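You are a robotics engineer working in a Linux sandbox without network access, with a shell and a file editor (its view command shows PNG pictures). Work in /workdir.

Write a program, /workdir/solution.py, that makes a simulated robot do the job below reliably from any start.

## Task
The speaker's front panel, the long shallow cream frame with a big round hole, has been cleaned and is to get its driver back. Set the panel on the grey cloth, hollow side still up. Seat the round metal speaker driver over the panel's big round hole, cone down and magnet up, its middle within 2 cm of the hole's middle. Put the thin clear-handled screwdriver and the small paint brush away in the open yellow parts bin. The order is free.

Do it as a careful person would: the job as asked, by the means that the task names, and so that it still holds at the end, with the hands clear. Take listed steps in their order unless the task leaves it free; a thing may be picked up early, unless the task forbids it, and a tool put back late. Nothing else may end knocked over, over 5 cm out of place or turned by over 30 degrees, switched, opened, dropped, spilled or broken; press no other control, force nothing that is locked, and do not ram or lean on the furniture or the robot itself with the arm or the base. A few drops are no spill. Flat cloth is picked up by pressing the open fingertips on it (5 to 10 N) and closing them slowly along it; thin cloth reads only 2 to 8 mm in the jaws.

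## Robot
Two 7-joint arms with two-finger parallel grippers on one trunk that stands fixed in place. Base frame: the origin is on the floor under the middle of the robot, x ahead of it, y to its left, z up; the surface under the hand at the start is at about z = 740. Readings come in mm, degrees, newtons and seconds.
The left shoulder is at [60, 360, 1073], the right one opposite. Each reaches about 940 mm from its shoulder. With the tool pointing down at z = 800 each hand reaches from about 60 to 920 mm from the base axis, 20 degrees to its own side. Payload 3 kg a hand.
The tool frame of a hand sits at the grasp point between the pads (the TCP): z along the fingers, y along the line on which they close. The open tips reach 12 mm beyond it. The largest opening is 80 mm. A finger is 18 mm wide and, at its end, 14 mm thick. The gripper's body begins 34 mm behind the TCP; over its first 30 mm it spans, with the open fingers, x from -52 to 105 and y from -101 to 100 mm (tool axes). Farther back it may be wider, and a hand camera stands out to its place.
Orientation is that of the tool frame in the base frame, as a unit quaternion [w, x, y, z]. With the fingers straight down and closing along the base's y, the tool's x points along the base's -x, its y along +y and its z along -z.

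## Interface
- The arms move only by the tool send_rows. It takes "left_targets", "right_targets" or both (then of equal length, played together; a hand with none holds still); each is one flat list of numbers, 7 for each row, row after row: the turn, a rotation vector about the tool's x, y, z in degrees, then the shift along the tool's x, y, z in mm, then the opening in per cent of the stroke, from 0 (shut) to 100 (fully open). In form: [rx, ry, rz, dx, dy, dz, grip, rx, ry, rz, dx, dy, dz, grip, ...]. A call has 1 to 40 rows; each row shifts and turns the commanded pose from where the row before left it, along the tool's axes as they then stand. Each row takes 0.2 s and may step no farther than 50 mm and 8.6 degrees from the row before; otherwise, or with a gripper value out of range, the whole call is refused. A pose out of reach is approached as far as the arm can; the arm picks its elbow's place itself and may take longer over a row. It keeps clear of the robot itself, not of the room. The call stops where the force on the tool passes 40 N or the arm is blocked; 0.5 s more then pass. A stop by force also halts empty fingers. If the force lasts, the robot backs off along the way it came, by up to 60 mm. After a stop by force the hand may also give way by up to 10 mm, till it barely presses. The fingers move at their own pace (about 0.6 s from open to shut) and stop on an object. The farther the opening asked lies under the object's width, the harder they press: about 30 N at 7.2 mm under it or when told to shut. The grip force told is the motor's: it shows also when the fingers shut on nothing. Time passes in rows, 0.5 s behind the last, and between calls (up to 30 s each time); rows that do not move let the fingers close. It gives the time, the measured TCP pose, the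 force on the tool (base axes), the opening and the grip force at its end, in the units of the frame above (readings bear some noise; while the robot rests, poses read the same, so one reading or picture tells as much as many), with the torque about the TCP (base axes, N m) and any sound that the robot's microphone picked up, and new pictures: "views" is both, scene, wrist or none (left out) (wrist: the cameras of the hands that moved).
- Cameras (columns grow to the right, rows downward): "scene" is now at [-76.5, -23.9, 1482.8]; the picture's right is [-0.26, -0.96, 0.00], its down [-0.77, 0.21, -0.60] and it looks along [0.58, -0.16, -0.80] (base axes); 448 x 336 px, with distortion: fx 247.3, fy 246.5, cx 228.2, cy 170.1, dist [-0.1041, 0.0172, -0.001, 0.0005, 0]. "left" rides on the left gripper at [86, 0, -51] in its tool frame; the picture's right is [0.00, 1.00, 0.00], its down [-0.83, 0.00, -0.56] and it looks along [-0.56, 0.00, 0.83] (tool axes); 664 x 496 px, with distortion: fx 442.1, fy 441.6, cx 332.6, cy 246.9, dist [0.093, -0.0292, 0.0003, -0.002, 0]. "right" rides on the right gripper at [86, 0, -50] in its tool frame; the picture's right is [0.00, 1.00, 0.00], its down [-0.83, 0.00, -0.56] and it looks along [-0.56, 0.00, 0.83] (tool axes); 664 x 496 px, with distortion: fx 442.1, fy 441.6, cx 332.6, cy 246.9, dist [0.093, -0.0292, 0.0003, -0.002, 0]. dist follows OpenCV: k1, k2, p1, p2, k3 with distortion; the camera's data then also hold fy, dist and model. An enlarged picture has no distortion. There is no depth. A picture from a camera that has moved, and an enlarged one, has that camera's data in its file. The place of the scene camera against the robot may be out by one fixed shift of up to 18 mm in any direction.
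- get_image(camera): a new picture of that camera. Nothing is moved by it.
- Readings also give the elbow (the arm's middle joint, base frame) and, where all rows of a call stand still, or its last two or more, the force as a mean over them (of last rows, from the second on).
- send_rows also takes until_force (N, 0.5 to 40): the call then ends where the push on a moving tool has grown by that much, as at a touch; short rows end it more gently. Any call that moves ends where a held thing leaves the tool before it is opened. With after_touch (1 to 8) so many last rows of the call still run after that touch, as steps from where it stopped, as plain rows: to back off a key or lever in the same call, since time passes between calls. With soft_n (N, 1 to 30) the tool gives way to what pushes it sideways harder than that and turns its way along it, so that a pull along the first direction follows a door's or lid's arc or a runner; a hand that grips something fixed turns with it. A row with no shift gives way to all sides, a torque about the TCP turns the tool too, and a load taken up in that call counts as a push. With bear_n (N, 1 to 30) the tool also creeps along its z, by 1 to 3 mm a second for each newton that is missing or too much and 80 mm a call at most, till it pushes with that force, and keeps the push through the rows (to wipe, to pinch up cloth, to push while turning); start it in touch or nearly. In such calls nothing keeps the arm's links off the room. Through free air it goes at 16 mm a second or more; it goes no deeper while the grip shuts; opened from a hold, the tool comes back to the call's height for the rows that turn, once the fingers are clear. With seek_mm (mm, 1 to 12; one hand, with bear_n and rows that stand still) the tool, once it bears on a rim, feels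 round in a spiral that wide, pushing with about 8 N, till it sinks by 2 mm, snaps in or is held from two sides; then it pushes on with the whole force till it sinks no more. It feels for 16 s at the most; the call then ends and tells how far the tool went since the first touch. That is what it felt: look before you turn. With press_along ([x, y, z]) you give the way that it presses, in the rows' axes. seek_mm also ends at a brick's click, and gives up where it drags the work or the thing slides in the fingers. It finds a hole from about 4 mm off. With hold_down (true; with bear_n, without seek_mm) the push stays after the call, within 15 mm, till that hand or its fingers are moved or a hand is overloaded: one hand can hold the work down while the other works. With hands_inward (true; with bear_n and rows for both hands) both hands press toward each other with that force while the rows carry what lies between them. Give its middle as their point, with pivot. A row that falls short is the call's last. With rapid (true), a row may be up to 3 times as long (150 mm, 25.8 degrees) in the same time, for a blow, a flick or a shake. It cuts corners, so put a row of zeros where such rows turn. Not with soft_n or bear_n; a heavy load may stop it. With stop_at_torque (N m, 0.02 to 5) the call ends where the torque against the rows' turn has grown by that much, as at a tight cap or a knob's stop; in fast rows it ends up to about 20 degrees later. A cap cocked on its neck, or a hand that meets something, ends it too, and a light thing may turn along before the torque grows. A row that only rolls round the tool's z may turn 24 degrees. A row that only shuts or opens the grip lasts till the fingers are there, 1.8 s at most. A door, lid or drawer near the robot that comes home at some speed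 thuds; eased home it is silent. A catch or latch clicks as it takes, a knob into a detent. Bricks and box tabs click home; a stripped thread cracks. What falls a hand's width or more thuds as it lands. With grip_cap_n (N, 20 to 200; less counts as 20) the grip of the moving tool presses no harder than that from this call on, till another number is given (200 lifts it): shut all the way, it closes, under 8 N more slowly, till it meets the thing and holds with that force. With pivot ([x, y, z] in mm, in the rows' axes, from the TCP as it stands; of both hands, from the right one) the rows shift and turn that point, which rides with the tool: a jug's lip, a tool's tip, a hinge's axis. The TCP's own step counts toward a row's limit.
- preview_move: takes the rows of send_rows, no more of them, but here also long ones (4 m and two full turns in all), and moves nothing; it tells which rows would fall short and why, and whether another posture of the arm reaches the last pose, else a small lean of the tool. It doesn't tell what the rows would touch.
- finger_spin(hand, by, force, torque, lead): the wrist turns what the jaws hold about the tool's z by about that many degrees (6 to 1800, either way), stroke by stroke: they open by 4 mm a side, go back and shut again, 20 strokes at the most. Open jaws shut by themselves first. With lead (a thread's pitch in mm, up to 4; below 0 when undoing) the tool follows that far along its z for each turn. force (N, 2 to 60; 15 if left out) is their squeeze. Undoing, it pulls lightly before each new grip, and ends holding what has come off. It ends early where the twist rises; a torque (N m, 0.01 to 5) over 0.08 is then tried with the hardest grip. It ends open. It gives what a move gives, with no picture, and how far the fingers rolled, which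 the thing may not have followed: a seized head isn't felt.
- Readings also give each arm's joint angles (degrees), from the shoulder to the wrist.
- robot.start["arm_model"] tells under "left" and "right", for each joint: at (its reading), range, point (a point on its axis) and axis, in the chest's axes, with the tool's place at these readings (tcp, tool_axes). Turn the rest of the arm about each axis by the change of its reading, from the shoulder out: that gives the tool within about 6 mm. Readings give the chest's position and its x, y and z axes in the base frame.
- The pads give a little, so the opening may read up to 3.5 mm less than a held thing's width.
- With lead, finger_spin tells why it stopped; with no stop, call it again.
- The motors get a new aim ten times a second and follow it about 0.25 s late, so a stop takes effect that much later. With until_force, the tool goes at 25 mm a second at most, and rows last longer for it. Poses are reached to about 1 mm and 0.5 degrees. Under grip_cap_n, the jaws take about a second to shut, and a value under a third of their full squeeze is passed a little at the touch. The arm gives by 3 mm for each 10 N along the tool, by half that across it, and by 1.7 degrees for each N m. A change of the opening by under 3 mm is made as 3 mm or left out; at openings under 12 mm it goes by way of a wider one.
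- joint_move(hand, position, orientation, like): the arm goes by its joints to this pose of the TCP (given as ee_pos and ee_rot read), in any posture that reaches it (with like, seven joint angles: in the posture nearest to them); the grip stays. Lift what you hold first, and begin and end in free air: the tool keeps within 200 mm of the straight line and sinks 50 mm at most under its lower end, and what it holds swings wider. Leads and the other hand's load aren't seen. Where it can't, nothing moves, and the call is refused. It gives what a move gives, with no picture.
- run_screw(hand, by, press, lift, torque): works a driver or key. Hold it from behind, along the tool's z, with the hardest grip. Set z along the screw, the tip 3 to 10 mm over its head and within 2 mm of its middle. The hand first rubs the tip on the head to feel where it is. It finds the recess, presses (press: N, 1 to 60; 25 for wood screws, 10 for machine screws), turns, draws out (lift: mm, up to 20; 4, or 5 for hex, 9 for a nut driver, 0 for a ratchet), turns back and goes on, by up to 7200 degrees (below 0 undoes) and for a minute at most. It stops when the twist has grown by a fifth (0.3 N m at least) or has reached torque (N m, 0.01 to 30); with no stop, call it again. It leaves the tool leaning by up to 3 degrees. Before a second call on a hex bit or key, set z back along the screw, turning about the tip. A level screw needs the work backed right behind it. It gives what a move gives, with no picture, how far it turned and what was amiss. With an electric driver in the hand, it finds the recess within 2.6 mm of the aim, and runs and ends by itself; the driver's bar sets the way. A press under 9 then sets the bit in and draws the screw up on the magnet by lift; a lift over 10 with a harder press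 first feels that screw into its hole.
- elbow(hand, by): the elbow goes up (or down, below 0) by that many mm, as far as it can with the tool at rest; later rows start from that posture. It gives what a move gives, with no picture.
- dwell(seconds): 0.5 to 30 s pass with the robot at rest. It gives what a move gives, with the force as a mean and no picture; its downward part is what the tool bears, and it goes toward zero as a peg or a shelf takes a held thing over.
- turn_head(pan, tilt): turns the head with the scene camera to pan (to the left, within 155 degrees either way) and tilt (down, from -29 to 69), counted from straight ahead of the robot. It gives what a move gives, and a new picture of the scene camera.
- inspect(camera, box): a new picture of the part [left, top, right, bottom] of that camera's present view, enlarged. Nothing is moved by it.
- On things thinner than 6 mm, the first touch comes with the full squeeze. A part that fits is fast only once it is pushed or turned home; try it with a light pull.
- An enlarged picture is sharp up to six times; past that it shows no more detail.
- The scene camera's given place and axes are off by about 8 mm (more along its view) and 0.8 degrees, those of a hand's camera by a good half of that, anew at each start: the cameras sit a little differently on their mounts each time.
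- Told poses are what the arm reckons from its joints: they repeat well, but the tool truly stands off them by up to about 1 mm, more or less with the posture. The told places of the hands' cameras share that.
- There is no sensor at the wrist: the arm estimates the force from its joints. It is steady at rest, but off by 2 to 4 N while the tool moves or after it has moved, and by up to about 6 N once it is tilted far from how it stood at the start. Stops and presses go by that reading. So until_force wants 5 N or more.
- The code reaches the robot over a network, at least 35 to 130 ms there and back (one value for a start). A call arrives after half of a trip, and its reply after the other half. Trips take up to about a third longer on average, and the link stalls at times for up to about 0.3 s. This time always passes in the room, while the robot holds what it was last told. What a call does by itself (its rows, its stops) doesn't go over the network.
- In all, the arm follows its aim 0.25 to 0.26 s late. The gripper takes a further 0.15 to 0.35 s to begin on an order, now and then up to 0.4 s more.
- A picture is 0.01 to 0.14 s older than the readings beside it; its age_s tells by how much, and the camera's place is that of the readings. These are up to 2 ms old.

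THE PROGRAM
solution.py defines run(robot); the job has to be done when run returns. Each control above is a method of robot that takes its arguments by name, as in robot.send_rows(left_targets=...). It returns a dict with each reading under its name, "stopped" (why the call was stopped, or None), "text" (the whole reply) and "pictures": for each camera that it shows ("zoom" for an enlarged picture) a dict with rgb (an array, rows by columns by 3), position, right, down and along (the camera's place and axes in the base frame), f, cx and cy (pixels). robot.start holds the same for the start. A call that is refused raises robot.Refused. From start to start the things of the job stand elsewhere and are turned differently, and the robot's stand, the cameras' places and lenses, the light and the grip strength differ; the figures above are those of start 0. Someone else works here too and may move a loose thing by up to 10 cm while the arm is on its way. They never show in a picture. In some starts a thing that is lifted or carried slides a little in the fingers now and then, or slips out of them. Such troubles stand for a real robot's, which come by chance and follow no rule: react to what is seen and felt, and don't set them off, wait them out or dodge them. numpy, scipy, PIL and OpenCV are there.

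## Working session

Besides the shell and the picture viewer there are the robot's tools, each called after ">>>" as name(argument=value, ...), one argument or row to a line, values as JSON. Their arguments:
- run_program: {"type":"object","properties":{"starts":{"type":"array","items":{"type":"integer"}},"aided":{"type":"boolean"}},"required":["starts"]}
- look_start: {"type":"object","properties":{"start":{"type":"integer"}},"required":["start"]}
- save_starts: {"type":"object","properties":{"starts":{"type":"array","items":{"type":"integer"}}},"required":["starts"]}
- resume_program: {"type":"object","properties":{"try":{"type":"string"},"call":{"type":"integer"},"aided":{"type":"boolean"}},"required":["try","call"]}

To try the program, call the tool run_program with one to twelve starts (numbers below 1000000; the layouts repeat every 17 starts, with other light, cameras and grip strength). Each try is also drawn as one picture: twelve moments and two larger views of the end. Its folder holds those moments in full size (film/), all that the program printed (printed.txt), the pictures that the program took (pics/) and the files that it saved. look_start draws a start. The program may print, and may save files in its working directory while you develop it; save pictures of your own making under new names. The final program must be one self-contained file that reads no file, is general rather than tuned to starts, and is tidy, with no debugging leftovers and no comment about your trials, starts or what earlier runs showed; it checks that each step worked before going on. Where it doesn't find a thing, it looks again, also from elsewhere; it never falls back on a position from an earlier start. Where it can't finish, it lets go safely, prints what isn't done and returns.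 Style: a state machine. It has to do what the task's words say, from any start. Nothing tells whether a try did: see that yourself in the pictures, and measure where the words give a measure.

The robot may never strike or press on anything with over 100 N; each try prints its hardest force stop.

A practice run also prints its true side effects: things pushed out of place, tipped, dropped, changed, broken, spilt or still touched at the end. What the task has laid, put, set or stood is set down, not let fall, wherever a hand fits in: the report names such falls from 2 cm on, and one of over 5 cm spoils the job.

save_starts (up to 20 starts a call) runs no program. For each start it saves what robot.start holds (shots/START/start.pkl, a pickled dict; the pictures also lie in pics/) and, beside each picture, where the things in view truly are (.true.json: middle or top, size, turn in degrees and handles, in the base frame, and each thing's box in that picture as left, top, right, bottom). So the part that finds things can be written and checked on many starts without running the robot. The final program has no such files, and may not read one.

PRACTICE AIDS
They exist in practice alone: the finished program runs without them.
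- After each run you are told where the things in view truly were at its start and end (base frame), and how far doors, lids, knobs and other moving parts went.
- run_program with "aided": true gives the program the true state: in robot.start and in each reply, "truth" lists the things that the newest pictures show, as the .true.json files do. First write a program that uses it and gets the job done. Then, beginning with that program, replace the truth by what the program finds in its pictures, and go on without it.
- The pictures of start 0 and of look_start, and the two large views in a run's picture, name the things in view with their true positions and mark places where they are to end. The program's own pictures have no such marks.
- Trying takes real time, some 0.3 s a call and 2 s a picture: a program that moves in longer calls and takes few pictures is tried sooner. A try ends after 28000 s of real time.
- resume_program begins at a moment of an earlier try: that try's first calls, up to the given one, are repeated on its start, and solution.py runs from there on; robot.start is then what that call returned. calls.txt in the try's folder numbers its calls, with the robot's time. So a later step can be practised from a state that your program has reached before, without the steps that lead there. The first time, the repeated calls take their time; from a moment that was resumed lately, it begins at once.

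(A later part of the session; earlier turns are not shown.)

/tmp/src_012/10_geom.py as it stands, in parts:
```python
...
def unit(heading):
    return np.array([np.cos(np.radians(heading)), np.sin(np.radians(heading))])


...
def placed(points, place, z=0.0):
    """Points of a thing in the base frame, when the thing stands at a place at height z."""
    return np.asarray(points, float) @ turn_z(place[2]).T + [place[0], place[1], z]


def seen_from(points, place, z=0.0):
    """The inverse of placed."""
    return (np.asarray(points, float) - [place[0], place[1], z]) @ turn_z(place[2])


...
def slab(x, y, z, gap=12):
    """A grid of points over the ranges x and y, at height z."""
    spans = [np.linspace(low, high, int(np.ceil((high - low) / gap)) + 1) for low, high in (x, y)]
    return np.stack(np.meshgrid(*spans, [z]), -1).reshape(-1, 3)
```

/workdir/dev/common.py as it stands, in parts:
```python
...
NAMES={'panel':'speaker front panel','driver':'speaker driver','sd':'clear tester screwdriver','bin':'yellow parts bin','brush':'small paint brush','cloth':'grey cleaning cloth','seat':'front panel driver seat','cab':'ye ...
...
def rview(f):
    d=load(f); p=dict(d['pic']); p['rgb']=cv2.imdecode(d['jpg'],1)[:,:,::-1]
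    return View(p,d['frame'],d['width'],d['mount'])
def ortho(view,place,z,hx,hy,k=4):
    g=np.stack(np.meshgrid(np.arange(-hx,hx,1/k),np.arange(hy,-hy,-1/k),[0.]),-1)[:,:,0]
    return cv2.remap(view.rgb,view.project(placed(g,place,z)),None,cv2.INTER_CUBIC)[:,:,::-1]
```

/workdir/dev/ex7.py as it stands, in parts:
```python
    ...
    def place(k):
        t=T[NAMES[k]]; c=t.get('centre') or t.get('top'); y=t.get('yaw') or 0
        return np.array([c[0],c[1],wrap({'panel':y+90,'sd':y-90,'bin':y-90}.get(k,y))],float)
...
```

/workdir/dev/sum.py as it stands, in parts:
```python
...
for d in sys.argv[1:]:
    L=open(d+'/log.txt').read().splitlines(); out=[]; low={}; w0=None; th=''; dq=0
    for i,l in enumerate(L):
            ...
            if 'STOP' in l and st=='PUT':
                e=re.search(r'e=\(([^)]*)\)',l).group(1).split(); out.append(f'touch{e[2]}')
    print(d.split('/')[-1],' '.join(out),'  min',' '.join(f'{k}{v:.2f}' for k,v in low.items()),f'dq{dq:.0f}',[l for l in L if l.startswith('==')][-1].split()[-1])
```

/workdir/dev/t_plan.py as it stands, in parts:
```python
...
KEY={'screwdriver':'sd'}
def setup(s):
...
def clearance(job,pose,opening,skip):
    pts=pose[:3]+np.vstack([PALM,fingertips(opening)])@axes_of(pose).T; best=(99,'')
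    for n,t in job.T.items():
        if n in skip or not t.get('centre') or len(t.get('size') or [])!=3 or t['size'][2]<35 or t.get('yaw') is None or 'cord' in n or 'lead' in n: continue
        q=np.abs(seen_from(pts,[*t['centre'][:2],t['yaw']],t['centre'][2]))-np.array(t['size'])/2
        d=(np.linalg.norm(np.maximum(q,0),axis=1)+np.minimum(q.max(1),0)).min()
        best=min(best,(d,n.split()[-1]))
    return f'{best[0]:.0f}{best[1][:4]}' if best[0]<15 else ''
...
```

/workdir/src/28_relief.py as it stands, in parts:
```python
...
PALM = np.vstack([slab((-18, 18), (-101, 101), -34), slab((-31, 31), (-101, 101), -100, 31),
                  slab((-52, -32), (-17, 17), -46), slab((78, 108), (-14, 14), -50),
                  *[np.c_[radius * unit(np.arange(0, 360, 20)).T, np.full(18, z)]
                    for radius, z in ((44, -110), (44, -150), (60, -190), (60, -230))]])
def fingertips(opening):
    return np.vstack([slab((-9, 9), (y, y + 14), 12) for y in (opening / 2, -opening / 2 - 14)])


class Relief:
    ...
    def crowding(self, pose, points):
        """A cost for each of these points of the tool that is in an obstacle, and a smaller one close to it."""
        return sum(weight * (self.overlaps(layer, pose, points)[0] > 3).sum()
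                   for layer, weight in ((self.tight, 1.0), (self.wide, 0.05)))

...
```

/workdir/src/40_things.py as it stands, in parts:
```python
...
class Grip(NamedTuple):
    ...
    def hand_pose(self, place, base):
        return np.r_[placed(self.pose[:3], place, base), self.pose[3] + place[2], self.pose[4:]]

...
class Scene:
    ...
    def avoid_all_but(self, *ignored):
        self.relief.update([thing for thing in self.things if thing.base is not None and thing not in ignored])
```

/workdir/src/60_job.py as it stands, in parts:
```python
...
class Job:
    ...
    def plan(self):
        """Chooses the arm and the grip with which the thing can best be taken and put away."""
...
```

>>> run_program(
  starts=[21,24,25,26,27,29,30,31,32,33],
)

```text
start 21: the program ran to its end; ended at 350 s after 173 calls; force stops 0; side effects: none; picture: runs/019_start21/film.png
truly, at the start (base frame, mm): speaker front panel middle [475.0, -440.0, 773.0], turned -90.0 degrees; grey cleaning cloth middle [466.0, 41.0, 742.0], its own corners [[347.0, 188.0, 743.0], [338.0, -92.0, 741.0], [579.0, -103.0, 743.0], [587.0, 178.0, 743.0]], 100% lying open; speaker driver middle [408.0, -291.0, 764.0], turned -38.0 degrees; front panel driver seat top [483.0, -440.0, 752.0], turned -90.0 degrees; clear tester screwdriver middle [492.0, -153.0, 745.0], turned 140.0 degrees; yellow parts bin middle [807.0, -8.0, 802.0], turned -178.0 degrees; small paint brush middle [846.0, 286.0, 745.0], turned 74.0 degrees; yellow charger board middle [630.0, -415.0, 751.0], turned -153.0 degrees; small volume board middle [637.0, -515.0, 748.0], turned -177.0 degrees; maroon cover plate middle [685.0, -470.0, 746.0], turned -180.0 degrees; memory stick cap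 middle [630.0, -326.0, 746.0], turned -41.0 degrees; copper wire loop middle [627.0, -557.0, 742.0], turned -90.0 degrees; tan tone board middle [676.0, -395.0, 748.0], turned -137.0 degrees; black memory stick middle [645.0, -310.0, 746.0], turned -41.0 degrees; dusty relay board middle [610.0, -631.0, 753.0], turned -30.0 degrees; brown board chip middle [672.0, -576.0, 741.0], turned -30.0 degrees
truly, at the end (base frame, mm): speaker front panel middle [465.0, 41.0, 777.0], turned -2.0 degrees; grey cleaning cloth middle [467.0, 40.0, 742.0], its own corners [[347.0, 188.0, 743.0], [339.0, -92.0, 741.0], [579.0, -104.0, 743.0], [588.0, 177.0, 743.0]], 100% lying open; speaker driver middle [467.0, 47.0, 781.0], turned -2.0 degrees; front panel driver seat top [466.0, 49.0, 756.0], turned -2.0 degrees; clear tester screwdriver middle [808.0, 3.0, 749.0], turned -68.0 degrees; yellow parts bin middle [807.0, -8.0, 802.0], turned -178.0 degrees; small paint brush middle [807.0, -4.0, 796.0], turned -179.0 degrees; tall subwoofer bass knob middle [727.0, 519.0, 945.0], turned to 0.0 degrees (shut 0.0, open 270.0); soldering iron middle [464.0, 528.0, 752.0], turned -120.0 degrees; soldering iron plug middle [597.0, 621.0, 782.0], turned -138.0 degrees; red test probe middle [414.0, 423.0, 747.0], turned -52.0 degrees; black power strip middle [622.0, 635.0, 755.0], turned -138.0 degrees; dusty relay board middle [610.0, -631.0, 753.0], turned -30.0 degrees; multimeter range dial middle [578.0, 414.0, 771.0], turned to 0.0 degrees (shut 0.0, open 338.0)
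truly, parts that move: tall subwoofer bass knob turns from 0 (shut) to 270 (open) degrees: 0 at the start, 0 to 0 on the way, 0 at the end; multimeter range dial turns from 0 (shut) to 338 (open) degrees: 0 at the start, 0 to 0 on the way, 0 at the end
All done.

start 24: the program ran to its end; ended at 336 s after 165 calls; force stops 0; side effects: clear tester screwdriver was let fall 2 cm into its place; picture: runs/019_start24/film.png
truly, at the start (base frame, mm): speaker front panel middle [456.0, -414.0, 773.0], turned -91.0 degrees; grey cleaning cloth middle [466.0, 141.0, 742.0], its own corners [[347.0, 288.0, 743.0], [338.0, 8.0, 741.0], [579.0, -3.0, 743.0], [587.0, 278.0, 743.0]], 100% lying open; speaker driver middle [423.0, -210.0, 764.0], turned 79.0 degrees; front panel driver seat top [464.0, -414.0, 752.0], turned -91.0 degrees; clear tester screwdriver middle [492.0, -53.0, 745.0], turned 140.0 degrees; yellow parts bin middle [806.0, 217.0, 802.0], turned 101.0 degrees; small paint brush middle [748.0, 410.0, 745.0], turned -45.0 degrees; yellow charger board middle [630.0, -315.0, 751.0], turned -153.0 degrees; memory stick cap middle [630.0, -226.0, 746.0], turned -41.0 degrees; black memory stick middle [645.0, -210.0, 746.0], turned -41.0 degrees; tan tone board middle [676.0, -295.0, 748.0], turned -137.0 degrees; tall subwoofer bass knob middle [727.0, 619.0, 945.0], turned to 0.0 degrees (shut 0.0, open 270.0); maroon cover plate middle [685.0, -370.0, 746.0], turned -180.0 degrees; small volume board middle [637.0, -415.0, 748.0], turned -177.0 degrees; black test probe middle [439.0, 380.0, 747.0], turned -83.0 degrees; yellow speaker cabinet middle [794.0, -118.0, 797.0], turned -84.0 degrees
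truly, at the end (base frame, mm): speaker front panel middle [465.0, 140.0, 777.0], turned -3.0 degrees; grey cleaning cloth middle [466.0, 140.0, 742.0], its own corners [[346.0, 287.0, 743.0], [338.0, 7.0, 741.0], [579.0, -3.0, 743.0], [586.0, 278.0, 743.0]], 100% lying open; speaker driver middle [466.0, 149.0, 781.0], turned 86.0 degrees; front panel driver seat top [466.0, 148.0, 756.0], turned -3.0 degrees; clear tester screwdriver middle [853.0, 222.0, 749.0], turned -9.0 degrees; yellow parts bin middle [806.0, 217.0, 802.0], turned 101.0 degrees; small paint brush middle [810.0, 216.0, 798.0], turned -79.0 degrees; tall subwoofer bass knob middle [727.0, 619.0, 945.0], turned to 0.0 degrees (shut 0.0, open 270.0); soldering iron middle [464.0, 628.0, 752.0], turned -120.0 degrees; red test probe middle [414.0, 523.0, 747.0], turned -52.0 degrees; multimeter range dial middle [578.0, 514.0, 771.0], turned to 0.0 degrees (shut 0.0, open 338.0); red test lead middle [405.0, 444.0, 743.0]; soldering iron plug middle [597.0, 721.0, 782.0], turned -138.0 degrees; digital multimeter middle [580.0, 514.0, 754.0], turned -99.0 degrees; black test lead middle [410.0, 418.0, 742.0]; soldering iron cord middle [444.0, 550.0, 696.0]
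truly, parts that move: tall subwoofer bass knob turns from 0 (shut) to 270 (open) degrees: 0 at the start, 0 to 0 on the way, 0 at the end; multimeter range dial turns from 0 (shut) to 338 (open) degrees: 0 at the start, 0 to 0 on the way, 0 at the end
All done.

start 25: the program ran to its end; ended at 353 s after 173 calls; force stops 0; side effects: none; picture: runs/019_start25/film.png
truly, at the start (base frame, mm): speaker front panel middle [475.0, -390.0, 773.0], turned -90.0 degrees; grey cleaning cloth middle [466.0, 91.0, 742.0], its own corners [[347.0, 238.0, 743.0], [338.0, -42.0, 741.0], [579.0, -53.0, 743.0], [587.0, 227.0, 743.0]], 100% lying open; speaker driver middle [490.0, -239.0, 764.0], turned 178.0 degrees; front panel driver seat top [483.0, -390.0, 752.0], turned -90.0 degrees; clear tester screwdriver middle [492.0, -103.0, 745.0], turned 140.0 degrees; yellow parts bin middle [739.0, 85.0, 802.0], turned -152.0 degrees; small paint brush middle [780.0, 433.0, 745.0], turned -168.0 degrees; black test probe middle [439.0, 330.0, 747.0], turned -83.0 degrees; black test lead middle [410.0, 368.0, 742.0]; red lead plug middle [534.0, 442.0, 774.0], turned -99.0 degrees; black lead plug middle [519.0, 444.0, 774.0], turned -99.0 degrees; memory stick cap middle [630.0, -276.0, 746.0], turned -41.0 degrees; red test lead middle [406.0, 394.0, 743.0]
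truly, at the end (base frame, mm): speaker front panel middle [465.0, 92.0, 777.0], turned -3.0 degrees; grey cleaning cloth middle [466.0, 91.0, 742.0], its own corners [[347.0, 238.0, 743.0], [338.0, -42.0, 741.0], [579.0, -53.0, 743.0], [587.0, 227.0, 743.0]], 100% lying open; speaker driver middle [465.0, 100.0, 781.0], turned 177.0 degrees; front panel driver seat top [465.0, 100.0, 756.0], turned -3.0 degrees; clear tester screwdriver middle [730.0, 106.0, 749.0], turned 120.0 degrees; yellow parts bin middle [739.0, 85.0, 802.0], turned -152.0 degrees; small paint brush middle [736.0, 87.0, 798.0], turned -152.0 degrees; tall subwoofer bass knob middle [727.0, 569.0, 945.0], turned to 0.0 degrees (shut 0.0, open 270.0); soldering iron middle [464.0, 578.0, 752.0], turned -120.0 degrees; red test probe middle [414.0, 473.0, 747.0], turned -52.0 degrees; soldering iron plug middle [597.0, 671.0, 782.0], turned -138.0 degrees; multimeter range dial middle [578.0, 464.0, 771.0], turned to 0.0 degrees (shut 0.0, open 338.0); soldering iron rest middle [465.0, 765.0, 759.0], turned -90.0 degrees; dusty relay board middle [610.0, -581.0, 753.0], turned -30.0 degrees; red test lead middle [406.0, 394.0, 743.0]; digital multimeter middle [581.0, 464.0, 754.0], turned -99.0 degrees
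truly, parts that move: tall subwoofer bass knob turns from 0 (shut) to 270 (open) degrees: 0 at the start, 0 to 0 on the way, 0 at the end; multimeter range dial turns from 0 (shut) to 338 (open) degrees: 0 at the start, 0 to 0 on the way, 0 at the end
Lift, brush: it has slid in the fingers
All done.

start 26: the program ran to its end; ended at 273 s after 134 calls; force stops 0; side effects: none; picture: runs/019_start26/film.png
truly, at the start (base frame, mm): speaker front panel middle [475.0, -390.0, 773.0], turned -90.0 degrees; grey cleaning cloth middle [466.0, 91.0, 742.0], its own corners [[347.0, 238.0, 743.0], [338.0, -42.0, 741.0], [579.0, -53.0, 743.0], [587.0, 227.0, 743.0]], 100% lying open; speaker driver middle [481.0, -241.0, 764.0], turned -25.0 degrees; front panel driver seat top [483.0, -390.0, 752.0], turned -90.0 degrees; clear tester screwdriver middle [492.0, -103.0, 745.0], turned 140.0 degrees; yellow parts bin middle [749.0, 58.0, 802.0], turned -164.0 degrees; small paint brush middle [799.0, 349.0, 745.0], turned -160.0 degrees; black test probe middle [439.0, 330.0, 747.0], turned -83.0 degrees; yellow charger board middle [630.0, -366.0, 751.0], turned -153.0 degrees; memory stick cap middle [630.0, -276.0, 746.0], turned -41.0 degrees; tan tone board middle [676.0, -345.0, 748.0], turned -137.0 degrees; maroon cover plate middle [685.0, -420.0, 746.0], turned -180.0 degrees; black memory stick middle [644.0, -260.0, 746.0], turned -41.0 degrees; black test lead middle [410.0, 368.0, 742.0]; small volume board middle [637.0, -465.0, 748.0], turned -177.0 degrees; multimeter range dial middle [578.0, 464.0, 771.0], turned to 0.0 degrees (shut 0.0, open 338.0)
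truly, at the end (base frame, mm): speaker front panel middle [465.0, 90.0, 777.0], turned -3.0 degrees; grey cleaning cloth middle [466.0, 91.0, 742.0], its own corners [[347.0, 238.0, 743.0], [338.0, -42.0, 741.0], [579.0, -53.0, 743.0], [587.0, 227.0, 743.0]], 100% lying open; speaker driver middle [465.0, 100.0, 781.0], turned -7.0 degrees; front panel driver seat top [466.0, 98.0, 756.0], turned -3.0 degrees; yellow parts bin middle [749.0, 58.0, 802.0], turned -164.0 degrees; small paint brush middle [750.0, 62.0, 798.0], turned 16.0 degrees; tall subwoofer bass knob middle [727.0, 569.0, 945.0], turned to 0.0 degrees (shut 0.0, open 270.0); soldering iron middle [464.0, 578.0, 752.0], turned -120.0 degrees; red test probe middle [414.0, 473.0, 747.0], turned -52.0 degrees; soldering iron plug middle [597.0, 671.0, 782.0], turned -138.0 degrees; multimeter range dial middle [578.0, 464.0, 771.0], turned to 0.0 degrees (shut 0.0, open 338.0); soldering iron rest middle [465.0, 765.0, 759.0], turned -90.0 degrees; dusty relay board middle [610.0, -581.0, 753.0], turned -30.0 degrees; red test lead middle [406.0, 394.0, 743.0]; digital multimeter middle [581.0, 464.0, 754.0], turned -99.0 degrees; black power strip middle [622.0, 685.0, 755.0], turned -138.0 degrees
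truly, parts that move: multimeter range dial turns from 0 (shut) to 338 (open) degrees: 0 at the start, 0 to 0 on the way, 0 at the end; tall subwoofer bass knob turns from 0 (shut) to 270 (open) degrees: 0 at the start, 0 to 0 on the way, 0 at the end
Put, screwdriver: it has slipped out of the fingers
All done.

start 27: the program ran to its end; ended at 373 s after 187 calls; force stops 0; side effects: none; picture: runs/019_start27/film.png
truly, at the start (base frame, mm): speaker front panel middle [425.0, -390.0, 773.0], turned -90.0 degrees; grey cleaning cloth middle [416.0, 91.0, 742.0], its own corners [[297.0, 238.0, 743.0], [288.0, -42.0, 741.0], [529.0, -53.0, 743.0], [537.0, 228.0, 743.0]], 100% lying open; speaker driver middle [433.0, -249.0, 764.0], turned -138.0 degrees; front panel driver seat top [433.0, -390.0, 752.0], turned -90.0 degrees; clear tester screwdriver middle [442.0, -103.0, 745.0], turned 140.0 degrees; yellow parts bin middle [743.0, 55.0, 802.0], turned -7.0 degrees; small paint brush middle [716.0, 395.0, 745.0], turned 107.0 degrees; memory stick cap middle [580.0, -276.0, 746.0], turned -41.0 degrees; black memory stick middle [595.0, -260.0, 746.0], turned -41.0 degrees; yellow charger board middle [580.0, -365.0, 751.0], turned -153.0 degrees; tan tone board middle [626.0, -345.0, 748.0], turned -137.0 degrees; driver screw middle [524.0, -108.0, 742.0], turned 103.0 degrees; yellow speaker cabinet middle [744.0, -168.0, 797.0], turned -84.0 degrees; driver screw middle [541.0, -79.0, 742.0], turned 173.0 degrees; driver screw middle [541.0, -94.0, 742.0], turned 48.0 degrees; driver screw middle [521.0, -76.0, 742.0], turned -77.0 degrees
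truly, at the end (base frame, mm): speaker front panel middle [418.0, 91.0, 777.0], turned -4.0 degrees; grey cleaning cloth middle [416.0, 91.0, 742.0], its own corners [[297.0, 238.0, 743.0], [288.0, -42.0, 741.0], [529.0, -53.0, 743.0], [537.0, 228.0, 743.0]], 100% lying open; speaker driver middle [418.0, 100.0, 781.0], turned 176.0 degrees; front panel driver seat top [419.0, 99.0, 756.0], turned -4.0 degrees; yellow parts bin middle [743.0, 55.0, 802.0], turned -7.0 degrees; small paint brush middle [748.0, 51.0, 805.0], turned 174.0 degrees; tall subwoofer bass knob middle [677.0, 569.0, 945.0], turned to 0.0 degrees (shut 0.0, open 270.0); soldering iron middle [414.0, 578.0, 752.0], turned -120.0 degrees; soldering iron plug middle [547.0, 671.0, 782.0], turned -138.0 degrees; multimeter range dial middle [528.0, 464.0, 771.0], turned to 0.0 degrees (shut 0.0, open 338.0); red test probe middle [364.0, 473.0, 747.0], turned -52.0 degrees; dusty relay board middle [560.0, -581.0, 753.0], turned -30.0 degrees; digital multimeter middle [530.0, 464.0, 754.0], turned -99.0 degrees; soldering iron rest middle [415.0, 765.0, 759.0], turned -90.0 degrees; black power strip middle [572.0, 685.0, 755.0], turned -138.0 degrees; copper wire loop middle [577.0, -507.0, 742.0], turned -90.0 degrees
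truly, parts that move: tall subwoofer bass knob turns from 0 (shut) to 270 (open) degrees: 0 at the start, 0 to 0 on the way, 0 at the end; multimeter range dial turns from 0 (shut) to 338 (open) degrees: 0 at the start, 0 to 0 on the way, 0 at the end
Lift, panel: it has slid in the fingers
Lift, driver: it has slipped out of the fingers
All done.

start 29: the program ran to its end; ended at 314 s after 159 calls; force stops 0; side effects: none; picture: runs/019_start29/film.png
truly, at the start (base frame, mm): speaker front panel middle [425.0, -340.0, 773.0], turned -90.0 degrees; grey cleaning cloth middle [416.0, 141.0, 742.0], its own corners [[297.0, 288.0, 743.0], [288.0, 8.0, 741.0], [529.0, -3.0, 743.0], [537.0, 278.0, 743.0]], 100% lying open; speaker driver middle [447.0, -209.0, 764.0], turned 10.0 degrees; front panel driver seat top [433.0, -340.0, 752.0], turned -90.0 degrees; clear tester screwdriver middle [442.0, -53.0, 745.0], turned 140.0 degrees; yellow parts bin middle [621.0, 173.0, 802.0], turned -179.0 degrees; small paint brush middle [722.0, 409.0, 745.0], turned -69.0 degrees; yellow charger board middle [580.0, -315.0, 751.0], turned -153.0 degrees; maroon cover plate middle [635.0, -370.0, 746.0], turned -180.0 degrees; tan tone board middle [626.0, -295.0, 748.0], turned -137.0 degrees; small volume board middle [587.0, -415.0, 748.0], turned -177.0 degrees; memory stick cap middle [580.0, -226.0, 746.0], turned -41.0 degrees; black memory stick middle [595.0, -210.0, 746.0], turned -41.0 degrees; brown amplifier board middle [704.0, -312.0, 746.0], turned -122.0 degrees; copper wire loop middle [577.0, -457.0, 742.0], turned -90.0 degrees; brown board chip middle [622.0, -476.0, 741.0], turned -30.0 degrees
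truly, at the end (base frame, mm): speaker front panel middle [415.0, 140.0, 777.0], turned 177.0 degrees; grey cleaning cloth middle [416.0, 141.0, 742.0], its own corners [[297.0, 288.0, 743.0], [288.0, 8.0, 741.0], [529.0, -3.0, 743.0], [537.0, 278.0, 743.0]], 100% lying open; speaker driver middle [414.0, 134.0, 781.0], turned 85.0 degrees; front panel driver seat top [414.0, 132.0, 756.0], turned 177.0 degrees; clear tester screwdriver middle [619.0, 196.0, 749.0], turned 88.0 degrees; yellow parts bin middle [621.0, 173.0, 802.0], turned -178.0 degrees; small paint brush middle [620.0, 177.0, 796.0], turned 1.0 degrees; soldering iron middle [414.0, 628.0, 752.0], turned -120.0 degrees; multimeter range dial middle [528.0, 514.0, 771.0], turned to 0.0 degrees (shut 0.0, open 338.0); red test probe middle [364.0, 523.0, 747.0], turned -52.0 degrees; digital multimeter middle [530.0, 514.0, 754.0], turned -99.0 degrees; red test lead middle [355.0, 444.0, 743.0]; dusty relay board middle [560.0, -531.0, 753.0], turned -30.0 degrees; black test lead middle [360.0, 418.0, 742.0]; soldering iron cord middle [394.0, 550.0, 696.0]; black test probe middle [389.0, 380.0, 747.0], turned -83.0 degrees
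truly, parts that move: tall subwoofer bass knob turns from 0 (shut) to 270 (open) degrees: 0 at the start, 0 to 0 on the way, 0 at the end; multimeter range dial turns from 0 (shut) to 338 (open) degrees: 0 at the start, 0 to 0 on the way, 0 at the end
Lift, driver: it has slipped out of the fingers
All done.

start 30: the program ran to its end; ended at 338 s after 167 calls; force stops 0; side effects: none; picture: runs/019_start30/film.png
truly, at the start (base frame, mm): speaker front panel middle [425.0, -440.0, 773.0], turned -90.0 degrees; grey cleaning cloth middle [416.0, 41.0, 742.0], its own corners [[297.0, 188.0, 743.0], [288.0, -92.0, 741.0], [529.0, -103.0, 743.0], [537.0, 177.0, 743.0]], 100% lying open; speaker driver middle [415.0, -314.0, 764.0], turned -174.0 degrees; front panel driver seat top [433.0, -440.0, 752.0], turned -90.0 degrees; clear tester screwdriver middle [442.0, -153.0, 745.0], turned 140.0 degrees; yellow parts bin middle [748.0, 121.0, 802.0], turned -106.0 degrees; small paint brush middle [690.0, 327.0, 745.0], turned 74.0 degrees; black test probe middle [389.0, 280.0, 747.0], turned -83.0 degrees; driver screw middle [521.0, -126.0, 742.0], turned -77.0 degrees; driver screw middle [541.0, -129.0, 742.0], turned 173.0 degrees; driver screw middle [541.0, -144.0, 742.0], turned 48.0 degrees; driver screw middle [524.0, -158.0, 742.0], turned 103.0 degrees; black test lead middle [360.0, 318.0, 742.0]; memory stick cap middle [580.0, -326.0, 746.0], turned -41.0 degrees
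truly, at the end (base frame, mm): speaker front panel middle [415.0, 40.0, 777.0], turned -3.0 degrees; grey cleaning cloth middle [416.0, 40.0, 742.0], its own corners [[296.0, 187.0, 743.0], [288.0, -93.0, 741.0], [529.0, -103.0, 743.0], [537.0, 177.0, 743.0]], 100% lying open; speaker driver middle [415.0, 49.0, 781.0], turned -93.0 degrees; front panel driver seat top [416.0, 48.0, 756.0], turned -3.0 degrees; clear tester screwdriver middle [726.0, 127.0, 749.0], turned 165.0 degrees; yellow parts bin middle [748.0, 121.0, 802.0], turned -106.0 degrees; small paint brush middle [743.0, 120.0, 798.0], turned -107.0 degrees; tall subwoofer bass knob middle [677.0, 519.0, 945.0], turned to 0.0 degrees (shut 0.0, open 270.0); soldering iron plug middle [547.0, 621.0, 782.0], turned -138.0 degrees; soldering iron middle [414.0, 528.0, 752.0], turned -120.0 degrees; soldering iron rest middle [415.0, 715.0, 759.0], turned -90.0 degrees; black power strip middle [572.0, 635.0, 755.0], turned -138.0 degrees; dusty relay board middle [560.0, -631.0, 753.0], turned -30.0 degrees; multimeter range dial middle [528.0, 414.0, 771.0], turned to 0.0 degrees (shut 0.0, open 338.0); red test probe middle [364.0, 423.0, 747.0], turned -52.0 degrees; copper wire loop middle [577.0, -557.0, 742.0], turned -90.0 degrees
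truly, parts that move: tall subwoofer bass knob turns from 0 (shut) to 270 (open) degrees: 0 at the start, 0 to 0 on the way, 0 at the end; multimeter range dial turns from 0 (shut) to 338 (open) degrees: 0 at the start, 0 to 0 on the way, 0 at the end
All done.

start 31: the program ran to its end; ended at 313 s after 150 calls; force stops 0; side effects: none; picture: runs/019_start31/film.png
truly, at the start (base frame, mm): speaker front panel middle [475.0, -390.0, 773.0], turned -90.0 degrees; grey cleaning cloth middle [466.0, 91.0, 742.0], its own corners [[347.0, 238.0, 743.0], [338.0, -42.0, 741.0], [579.0, -53.0, 743.0], [587.0, 227.0, 743.0]], 100% lying open; speaker driver middle [480.0, -251.0, 764.0], turned 99.0 degrees; front panel driver seat top [483.0, -390.0, 752.0], turned -90.0 degrees; clear tester screwdriver middle [492.0, -103.0, 745.0], turned 140.0 degrees; yellow parts bin middle [785.0, 80.0, 802.0], turned -179.0 degrees; small paint brush middle [770.0, 347.0, 745.0], turned -83.0 degrees; memory stick cap middle [630.0, -276.0, 746.0], turned -41.0 degrees; black memory stick middle [644.0, -260.0, 746.0], turned -41.0 degrees; yellow charger board middle [630.0, -366.0, 751.0], turned -153.0 degrees; driver screw middle [574.0, -108.0, 742.0], turned 103.0 degrees; driver screw middle [591.0, -94.0, 742.0], turned 48.0 degrees; tan tone board middle [676.0, -345.0, 748.0], turned -137.0 degrees; driver screw middle [571.0, -76.0, 742.0], turned -77.0 degrees; driver screw middle [591.0, -79.0, 742.0], turned 173.0 degrees; yellow speaker cabinet middle [794.0, -168.0, 797.0], turned -84.0 degrees
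truly, at the end (base frame, mm): speaker front panel middle [466.0, 91.0, 777.0], turned -3.0 degrees; grey cleaning cloth middle [466.0, 91.0, 742.0], its own corners [[347.0, 238.0, 743.0], [338.0, -42.0, 741.0], [579.0, -53.0, 743.0], [587.0, 227.0, 743.0]], 100% lying open; speaker driver middle [467.0, 99.0, 781.0], turned 87.0 degrees; front panel driver seat top [467.0, 99.0, 756.0], turned -3.0 degrees; clear tester screwdriver middle [785.0, 102.0, 749.0], turned 92.0 degrees; yellow parts bin middle [785.0, 80.0, 802.0], turned -179.0 degrees; small paint brush middle [785.0, 85.0, 796.0], turned -179.0 degrees; tall subwoofer bass knob middle [727.0, 569.0, 945.0], turned to 0.0 degrees (shut 0.0, open 270.0); soldering iron middle [464.0, 578.0, 752.0], turned -120.0 degrees; red test probe middle [414.0, 473.0, 747.0], turned -52.0 degrees; soldering iron plug middle [597.0, 671.0, 782.0], turned -138.0 degrees; multimeter range dial middle [578.0, 464.0, 771.0], turned to 0.0 degrees (shut 0.0, open 338.0); soldering iron rest middle [465.0, 765.0, 759.0], turned -90.0 degrees; dusty relay board middle [610.0, -581.0, 753.0], turned -30.0 degrees; red test lead middle [406.0, 394.0, 743.0]; digital multimeter middle [581.0, 464.0, 754.0], turned -99.0 degrees
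truly, parts that move: tall subwoofer bass knob turns from 0 (shut) to 270 (open) degrees: 0 at the start, 0 to 0 on the way, 0 at the end; multimeter range dial turns from 0 (shut) to 338 (open) degrees: 0 at the start, 0 to 0 on the way, 0 at the end
All done.

start 32: the program ran to its end; ended at 329 s after 154 calls; force stops 0; side effects: none; picture: runs/019_start32/film.png
truly, at the start (base frame, mm): speaker front panel middle [425.0, -340.0, 773.0], turned -90.0 degrees; grey cleaning cloth middle [416.0, 141.0, 742.0], its own corners [[297.0, 288.0, 743.0], [288.0, 8.0, 741.0], [529.0, -3.0, 743.0], [537.0, 277.0, 743.0]], 100% lying open; speaker driver middle [437.0, -166.0, 764.0], turned -139.0 degrees; front panel driver seat top [433.0, -340.0, 752.0], turned -90.0 degrees; clear tester screwdriver middle [442.0, -53.0, 745.0], turned 140.0 degrees; yellow parts bin middle [749.0, 202.0, 802.0], turned 168.0 degrees; small paint brush middle [721.0, 437.0, 745.0], turned -28.0 degrees; tall subwoofer bass knob middle [677.0, 619.0, 945.0], turned to 0.0 degrees (shut 0.0, open 270.0); yellow charger board middle [580.0, -316.0, 751.0], turned -153.0 degrees; spray trigger middle [885.0, -484.0, 914.0], turned to -0.0 degrees (shut 0.0, open 22.0); tan tone board middle [626.0, -295.0, 748.0], turned -137.0 degrees; maroon cover plate middle [635.0, -370.0, 746.0], turned -180.0 degrees; memory stick cap middle [580.0, -226.0, 746.0], turned -41.0 degrees; black memory stick middle [594.0, -210.0, 746.0], turned -41.0 degrees; yellow speaker cabinet middle [744.0, -118.0, 797.0], turned -84.0 degrees; small volume board middle [587.0, -415.0, 748.0], turned -177.0 degrees
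truly, at the end (base frame, mm): speaker front panel middle [416.0, 139.0, 777.0], turned -3.0 degrees; grey cleaning cloth middle [416.0, 141.0, 742.0], its own corners [[297.0, 288.0, 743.0], [288.0, 8.0, 741.0], [529.0, -3.0, 743.0], [537.0, 277.0, 743.0]], 100% lying open; speaker driver middle [417.0, 148.0, 781.0], turned -93.0 degrees; front panel driver seat top [417.0, 147.0, 756.0], turned -3.0 degrees; yellow parts bin middle [749.0, 202.0, 802.0], turned 168.0 degrees; small paint brush middle [751.0, 206.0, 796.0], turned 168.0 degrees; tall subwoofer bass knob middle [677.0, 619.0, 945.0], turned to 0.0 degrees (shut 0.0, open 270.0); soldering iron middle [414.0, 628.0, 752.0], turned -120.0 degrees; multimeter range dial middle [528.0, 514.0, 771.0], turned to 0.0 degrees (shut 0.0, open 338.0); red test probe middle [364.0, 523.0, 747.0], turned -52.0 degrees; soldering iron plug middle [547.0, 721.0, 782.0], turned -138.0 degrees; digital multimeter middle [531.0, 514.0, 754.0], turned -99.0 degrees; red test lead middle [356.0, 444.0, 743.0]; dusty relay board middle [560.0, -531.0, 753.0], turned -30.0 degrees; black test lead middle [360.0, 418.0, 742.0]; black power strip middle [572.0, 735.0, 755.0], turned -138.0 degrees
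truly, parts that move: tall subwoofer bass knob turns from 0 (shut) to 270 (open) degrees: 0 at the start, 0 to 0 on the way, 0 at the end; spray trigger turns from 0 (shut) to 22 (open) degrees: -0 at the start, -0 to -0 on the way, -0 at the end; multimeter range dial turns from 0 (shut) to 338 (open) degrees: 0 at the start, 0 to 0 on the way, 0 at the end
Lift, brush: it has slipped out of the fingers
All done.

start 33: the program ran to its end; ended at 295 s after 147 calls; force stops 0; side effects: none; picture: runs/019_start33/film.png
truly, at the start (base frame, mm): speaker front panel middle [447.0, -369.0, 773.0], turned 94.0 degrees; grey cleaning cloth middle [466.0, 91.0, 742.0], its own corners [[347.0, 238.0, 743.0], [338.0, -42.0, 741.0], [579.0, -53.0, 743.0], [587.0, 228.0, 743.0]], 100% lying open; speaker driver middle [473.0, -230.0, 764.0], turned 89.0 degrees; front panel driver seat top [439.0, -370.0, 752.0], turned 94.0 degrees; clear tester screwdriver middle [492.0, -103.0, 745.0], turned 140.0 degrees; yellow parts bin middle [800.0, 48.0, 802.0], turned 173.0 degrees; small paint brush middle [841.0, 329.0, 745.0], turned 154.0 degrees; memory stick cap middle [630.0, -276.0, 746.0], turned -41.0 degrees; black memory stick middle [645.0, -260.0, 746.0], turned -41.0 degrees; yellow charger board middle [630.0, -365.0, 751.0], turned -153.0 degrees; tan tone board middle [676.0, -345.0, 748.0], turned -137.0 degrees; yellow speaker cabinet middle [794.0, -168.0, 797.0], turned -84.0 degrees; driver screw middle [574.0, -108.0, 742.0], turned 103.0 degrees; maroon cover plate middle [685.0, -420.0, 746.0], turned -180.0 degrees; driver screw middle [591.0, -94.0, 742.0], turned 48.0 degrees; small volume board middle [637.0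, -465.0, 748.0], turned -177.0 degrees
truly, at the end (base frame, mm): speaker front panel middle [466.0, 90.0, 777.0], turned -3.0 degrees; grey cleaning cloth middle [466.0, 91.0, 742.0], its own corners [[347.0, 238.0, 743.0], [338.0, -42.0, 741.0], [579.0, -53.0, 743.0], [587.0, 228.0, 743.0]], 100% lying open; speaker driver middle [466.0, 98.0, 781.0], turned 86.0 degrees; front panel driver seat top [466.0, 98.0, 756.0], turned -3.0 degrees; clear tester screwdriver middle [803.0, 59.0, 749.0], turned 83.0 degrees; yellow parts bin middle [800.0, 48.0, 802.0], turned 173.0 degrees; small paint brush middle [801.0, 51.0, 796.0], turned 175.0 degrees; tall subwoofer bass knob middle [727.0, 569.0, 945.0], turned to 0.0 degrees (shut 0.0, open 270.0); soldering iron middle [464.0, 578.0, 752.0], turned -120.0 degrees; red test probe middle [414.0, 473.0, 747.0], turned -52.0 degrees; soldering iron plug middle [597.0, 671.0, 782.0], turned -138.0 degrees; multimeter range dial middle [578.0, 464.0, 771.0], turned to 0.0 degrees (shut 0.0, open 338.0); dusty relay board middle [610.0, -581.0, 753.0], turned -30.0 degrees; red test lead middle [405.0, 394.0, 743.0]; digital multimeter middle [580.0, 464.0, 754.0], turned -99.0 degrees; black power strip middle [622.0, 685.0, 755.0], turned -138.0 degrees
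truly, parts that move: tall subwoofer bass knob turns from 0 (shut) to 270 (open) degrees: 0 at the start, 0 to 0 on the way, 0 at the end; multimeter range dial turns from 0 (shut) to 338 (open) degrees: 0 at the start, 0 to 0 on the way, 0 at the end
All done.
```

```bash
cd /workdir && python dev/sum.py runs/019_*
```

```text
019_start21 | scr l 31,-0/180,-6,0 w10.6 ~10.2 F833 | bru l 41,0/180,20,0 w16.8 touch8.4 F833? locate | bru l -44,0/0,-6,0 w24.1 Ul Ul F2540 | pan r -96,-14/-82,15,0 w24.1 touch7.4 | dri r 0,0/270,0,0 w40.3 touch6.1   min scr1.32 bin1.55 bru1.25 pan1.19 clo1.61 dri1.24 dq6 t=342
019_start24 | scr l 31,-0/180,-6,0 w10.1 F987 | bru l 41,0/180,20,0 w16.6 touch8.0 F987? locate | bru l 46,-0/180,-6,0 w18.2 F3664 | pan r 8,50/0,0,0 w22.4 touch8.3 | dri r 0,0/90,0,0 w40.0 touch7.0   min scr1.28 bin1.41 bru1.27 pan1.17 clo1.62 dri1.41 dq4 t=328
019_start25 | scr l 31,-0/180,-6,0 w10.1 F859 | bru l 48,-0/180,-18,0 | bru l 48,-0/180,-18,0 w18.4 ~18.0 touch7.6 F859? locate | bru l 48,-0/180,-18,0 w18.0 F4049 | pan r -96,-14/-82,30,0 w24.1 touch8.6 | dri r 0,0/270,0,0 w40.3 touch6.3   min scr1.35 bin1.50 bru1.28 pan1.22 clo1.57 dri1.43 dq3 t=346
019_start26 | scr l 31,-0/180,-6,0 w10.3 ~0.0 touch-0.5 [PUT: it has slipped out of the fingers] F852 | bru l 46,-0/180,-6,0 w17.6 Ul Ul F3162 | pan l -96,-14/-82,-15,0 w24.1 touch8.3 | dri l 0,0/270,0,0 w40.1 ~39.8 touch10.9   min scr1.35 bin1.64 bru1.55 pan1.15 clo1.59 dri1.42 dq4 t=268
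019_start27 | scr l 31,-0/180,-6,0 w10.3 F975 | bru l -44,0/0,-6,0 w23.9 F3041 | pan l -96,-14/98,15,0 w24.1 ~22.5 touch4.8 <v26 no pan 0.40> locate | pan l -96,-14/98,15,0 w24.1 touch8.7 | dri l 0,0/90,0,0 w40.1 ~30.2 ~0.0 [LIFT: it has slipped out of the fingers] <v33 no dri 0.79> locate | dri r 0,0/0,0,0 w40.1 touch6.1   min scr1.32 bin1.44 bru1.46 pan1.21 clo1.70 dri1.31 dq10 t=366
019_start29 | scr l 30,0/180,0,0 w10.6 F838 | bru l -44,0/0,-6,0 w24.4 F3369 | pan l -96,-14/-82,0,0 w24.1 touch8.1 | dri r 0,0/0,0,0 w40.3 ~25.2 ~0.0 [LIFT: it has slipped out of the fingers] <v29 no dri 0.31> locate | dri r 0,0/270,0,0 | dri r 0,0/270,0,0 w40.3 touch6.6   min scr1.31 bin1.56 bru1.40 pan1.16 clo1.64 dri1.43 dq17 t=306
019_start30 | scr l 31,-0/180,-6,0 w10.6 F847 | bru l 41,0/180,20,0 w17.3 touch8.5 F847? locate | bru l 46,-0/180,-6,0 w18.4 F4107 | pan r 8,-50/0,0,0 w22.6 touch8.4 | dri r 0,0/90,0,0 w40.4 touch6.8   min scr1.37 bin1.39 bru1.31 pan1.30 clo1.69 dri1.29 dq12 t=330
019_start31 | scr l 31,-0/180,-6,0 w10.2 F798 | bru l -43,0/0,0,0 w24.1 Ul Ul F2656 | pan r -96,-14/-82,30,0 w24.1 touch8.3 | dri r 0,0/0,0,0 w40.1 touch6.4   min scr1.27 bin1.43 bru1.43 pan1.30 clo1.61 dri1.33 dq3 t=304
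019_start32 | scr l 31,-0/180,-6,0 w10.1 F784 | bru l -44,0/0,-6,0 w24.2 ~0.0 [LIFT: it has slipped out of the fingers] F784? locate | bru l -43,0/0,0,0 w24.2 ~23.8 ~23.4 F2693 | pan l -96,-14/98,0,0 w24.2 touch8.7 | dri l 0,0/90,0,0 w40.2 touch5.7   min scr1.26 bin1.53 bru1.37 pan1.28 clo1.68 dri1.20 dq7 t=322
019_start33 | scr l 31,-0/180,-6,0 w10.4 F976 | bru l 46,-0/180,-6,0 | bru l -44,0/0,-6,0 w24.1 F2299 | pan r -96,-14/-82,0,0 w24.1 touch8.3 | dri r 0,0/0,0,0 w40.3 touch6.3   min scr1.32 bin1.47 bru1.29 pan1.21 clo1.60 dri1.26 dq5 t=287
```

```bash
cd /workdir && cat > dev/binview.py <<'E'
"""python dev/binview.py runs/... : the last look into the bin of each run, cropped"""
from common import *
import re
ims=[]
for d in sys.argv[1:]:
    l=[l for l in open(d+'/log.txt') if 'see bin True' in l][-1]
    v=rview(d+'/'+l.split()[0]+'.pkl'); p=np.array(re.search(r'\(([^)]*)\)',l).group(1).split(),float)
    im=np.ascontiguousarray(ortho(v,p,760,150,110,1.5)); cv2.putText(im,d[-7:],(4,16),0,.55,(255,255,255),2); ims.append(im)
while len(ims)%3: ims.append(ims[0]*0)
cv2.imwrite('/tmp/a.png',np.vstack([np.hstack(ims[i:i+3]) for i in range(0,len(ims),3)]))
E
python dev/binview.py runs/019_start26 runs/019_start27 runs/019_start32
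```

```text
(no output)
```

View /tmp/a.png

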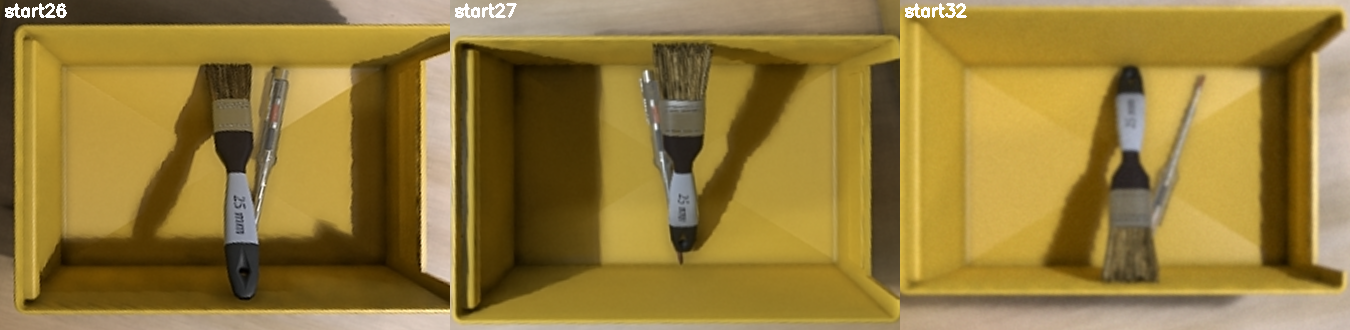

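```bash
cd /workdir/dev && cat > t_mc.py <<'E'
"""Planner on displaced tools: python t_mc.py name n starts..."""
from t_plan import *
import copy
name,n=sys.argv[1],int(sys.argv[2]); rng=np.random.default_rng(1)
def free(job,thing,place):
    x,y,hx,hy,_=thing.blocks[0]; pts=placed(slab((-hx,hx),(-hy,hy),0,8),place)
    for k,t in job.T.items():
        if k==NAMES[KEY.get(thing.name,thing.name)] or 'cloth' in k or 'lead' in k or 'cord' in k or not t.get('centre') or len(t.get('size') or [])!=3 or t.get('yaw') is None: continue
        if (np.abs(seen_from(pts,[*t['centre'][:2],t['yaw']])[:,:2])<np.array(t['size'][:2])/2+6).all(1).any(): return False
    return True
for s in map(int,sys.argv[3:]):
    job=setup(s); sc=job.scene; thing=job.thing=[t for t in sc.work if t.name.startswith(name)][0]; home=thing.place.copy(); last=dict(job.rig.last); out=[]
    while len(out)<n:
        p=home+np.r_[rng.uniform(40,100)*unit(rng.uniform(0,360)),0]
        if not free(job,thing,p): continue
        thing.place=p; job.rig.last=dict(last); job.rig.active=job.rig.arms[1]
        for a in job.rig.arms: a.yaw=60 if a.name=='left' else 0
        try: job.plan()
        except Setback: out.append('NONE'); continue
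        g=job.grip; h=g.hand_pose(p,740); sc.avoid_all_but(thing)
        cr=sc.relief.crowding(h,np.vstack([PALM,fingertips(g.opening)]))
        c=clearance(job,h,g.opening,[NAMES[KEY.get(thing.name,thing.name)],NAMES['panel']])
        out.append(('!' if c.startswith('-') else '')+f'{cr:.0f}'+(':'+c if c.startswith('-') else ''))
    print(s,' '.join(out),flush=True)
E
(python t_mc.py brush 10 0 1 2 3 4 5 6 7 8 2>&1 | sed 's/u[lr] //g' > /tmp/p1.txt & python t_mc.py brush 10 9 10 11 12 13 14 15 16 2>&1 | sed 's/u[lr] //g' > /tmp/p2.txt; wait; cat /tmp/p1.txt /tmp/p2.txt)
```

```text
0 NONE 0 0 0 NONE 0 0 0 0 0
1 0 0 0 1 0 1 1 0 0 1
2 0 0 0 !0:-3prob 0 0 0 !0:-4prob 0 0
3 0 0 0 0 0 0 1 0 0 0
4 0 0 0 0 0 0 0 4 0 0
5 0 0 0 0 0 0 0 0 0 0
6 0 0 0 0 0 0 0 0 0 0
7 0 0 0 1 0 0 0 0 0 0
8 2 0 8 0 12 2 0 8 0 0
9 0 0 0 0 0 0 0 0 0 0
10 0 0 0 0 0 0 0 0 0 0
11 1 0 0 1 0 0 0 0 0 0
12 0 0 0 0 0 0 0 0 0 0
13 0 0 0 0 0 0 0 0 0 0
14 0 0 0 0 0 0 0 0 0 0
15 0 0 2 1 1 5 0 1 0 0
16 0 0 0 0 0 0 1 0 !6:-7bin !2:-6subw
```

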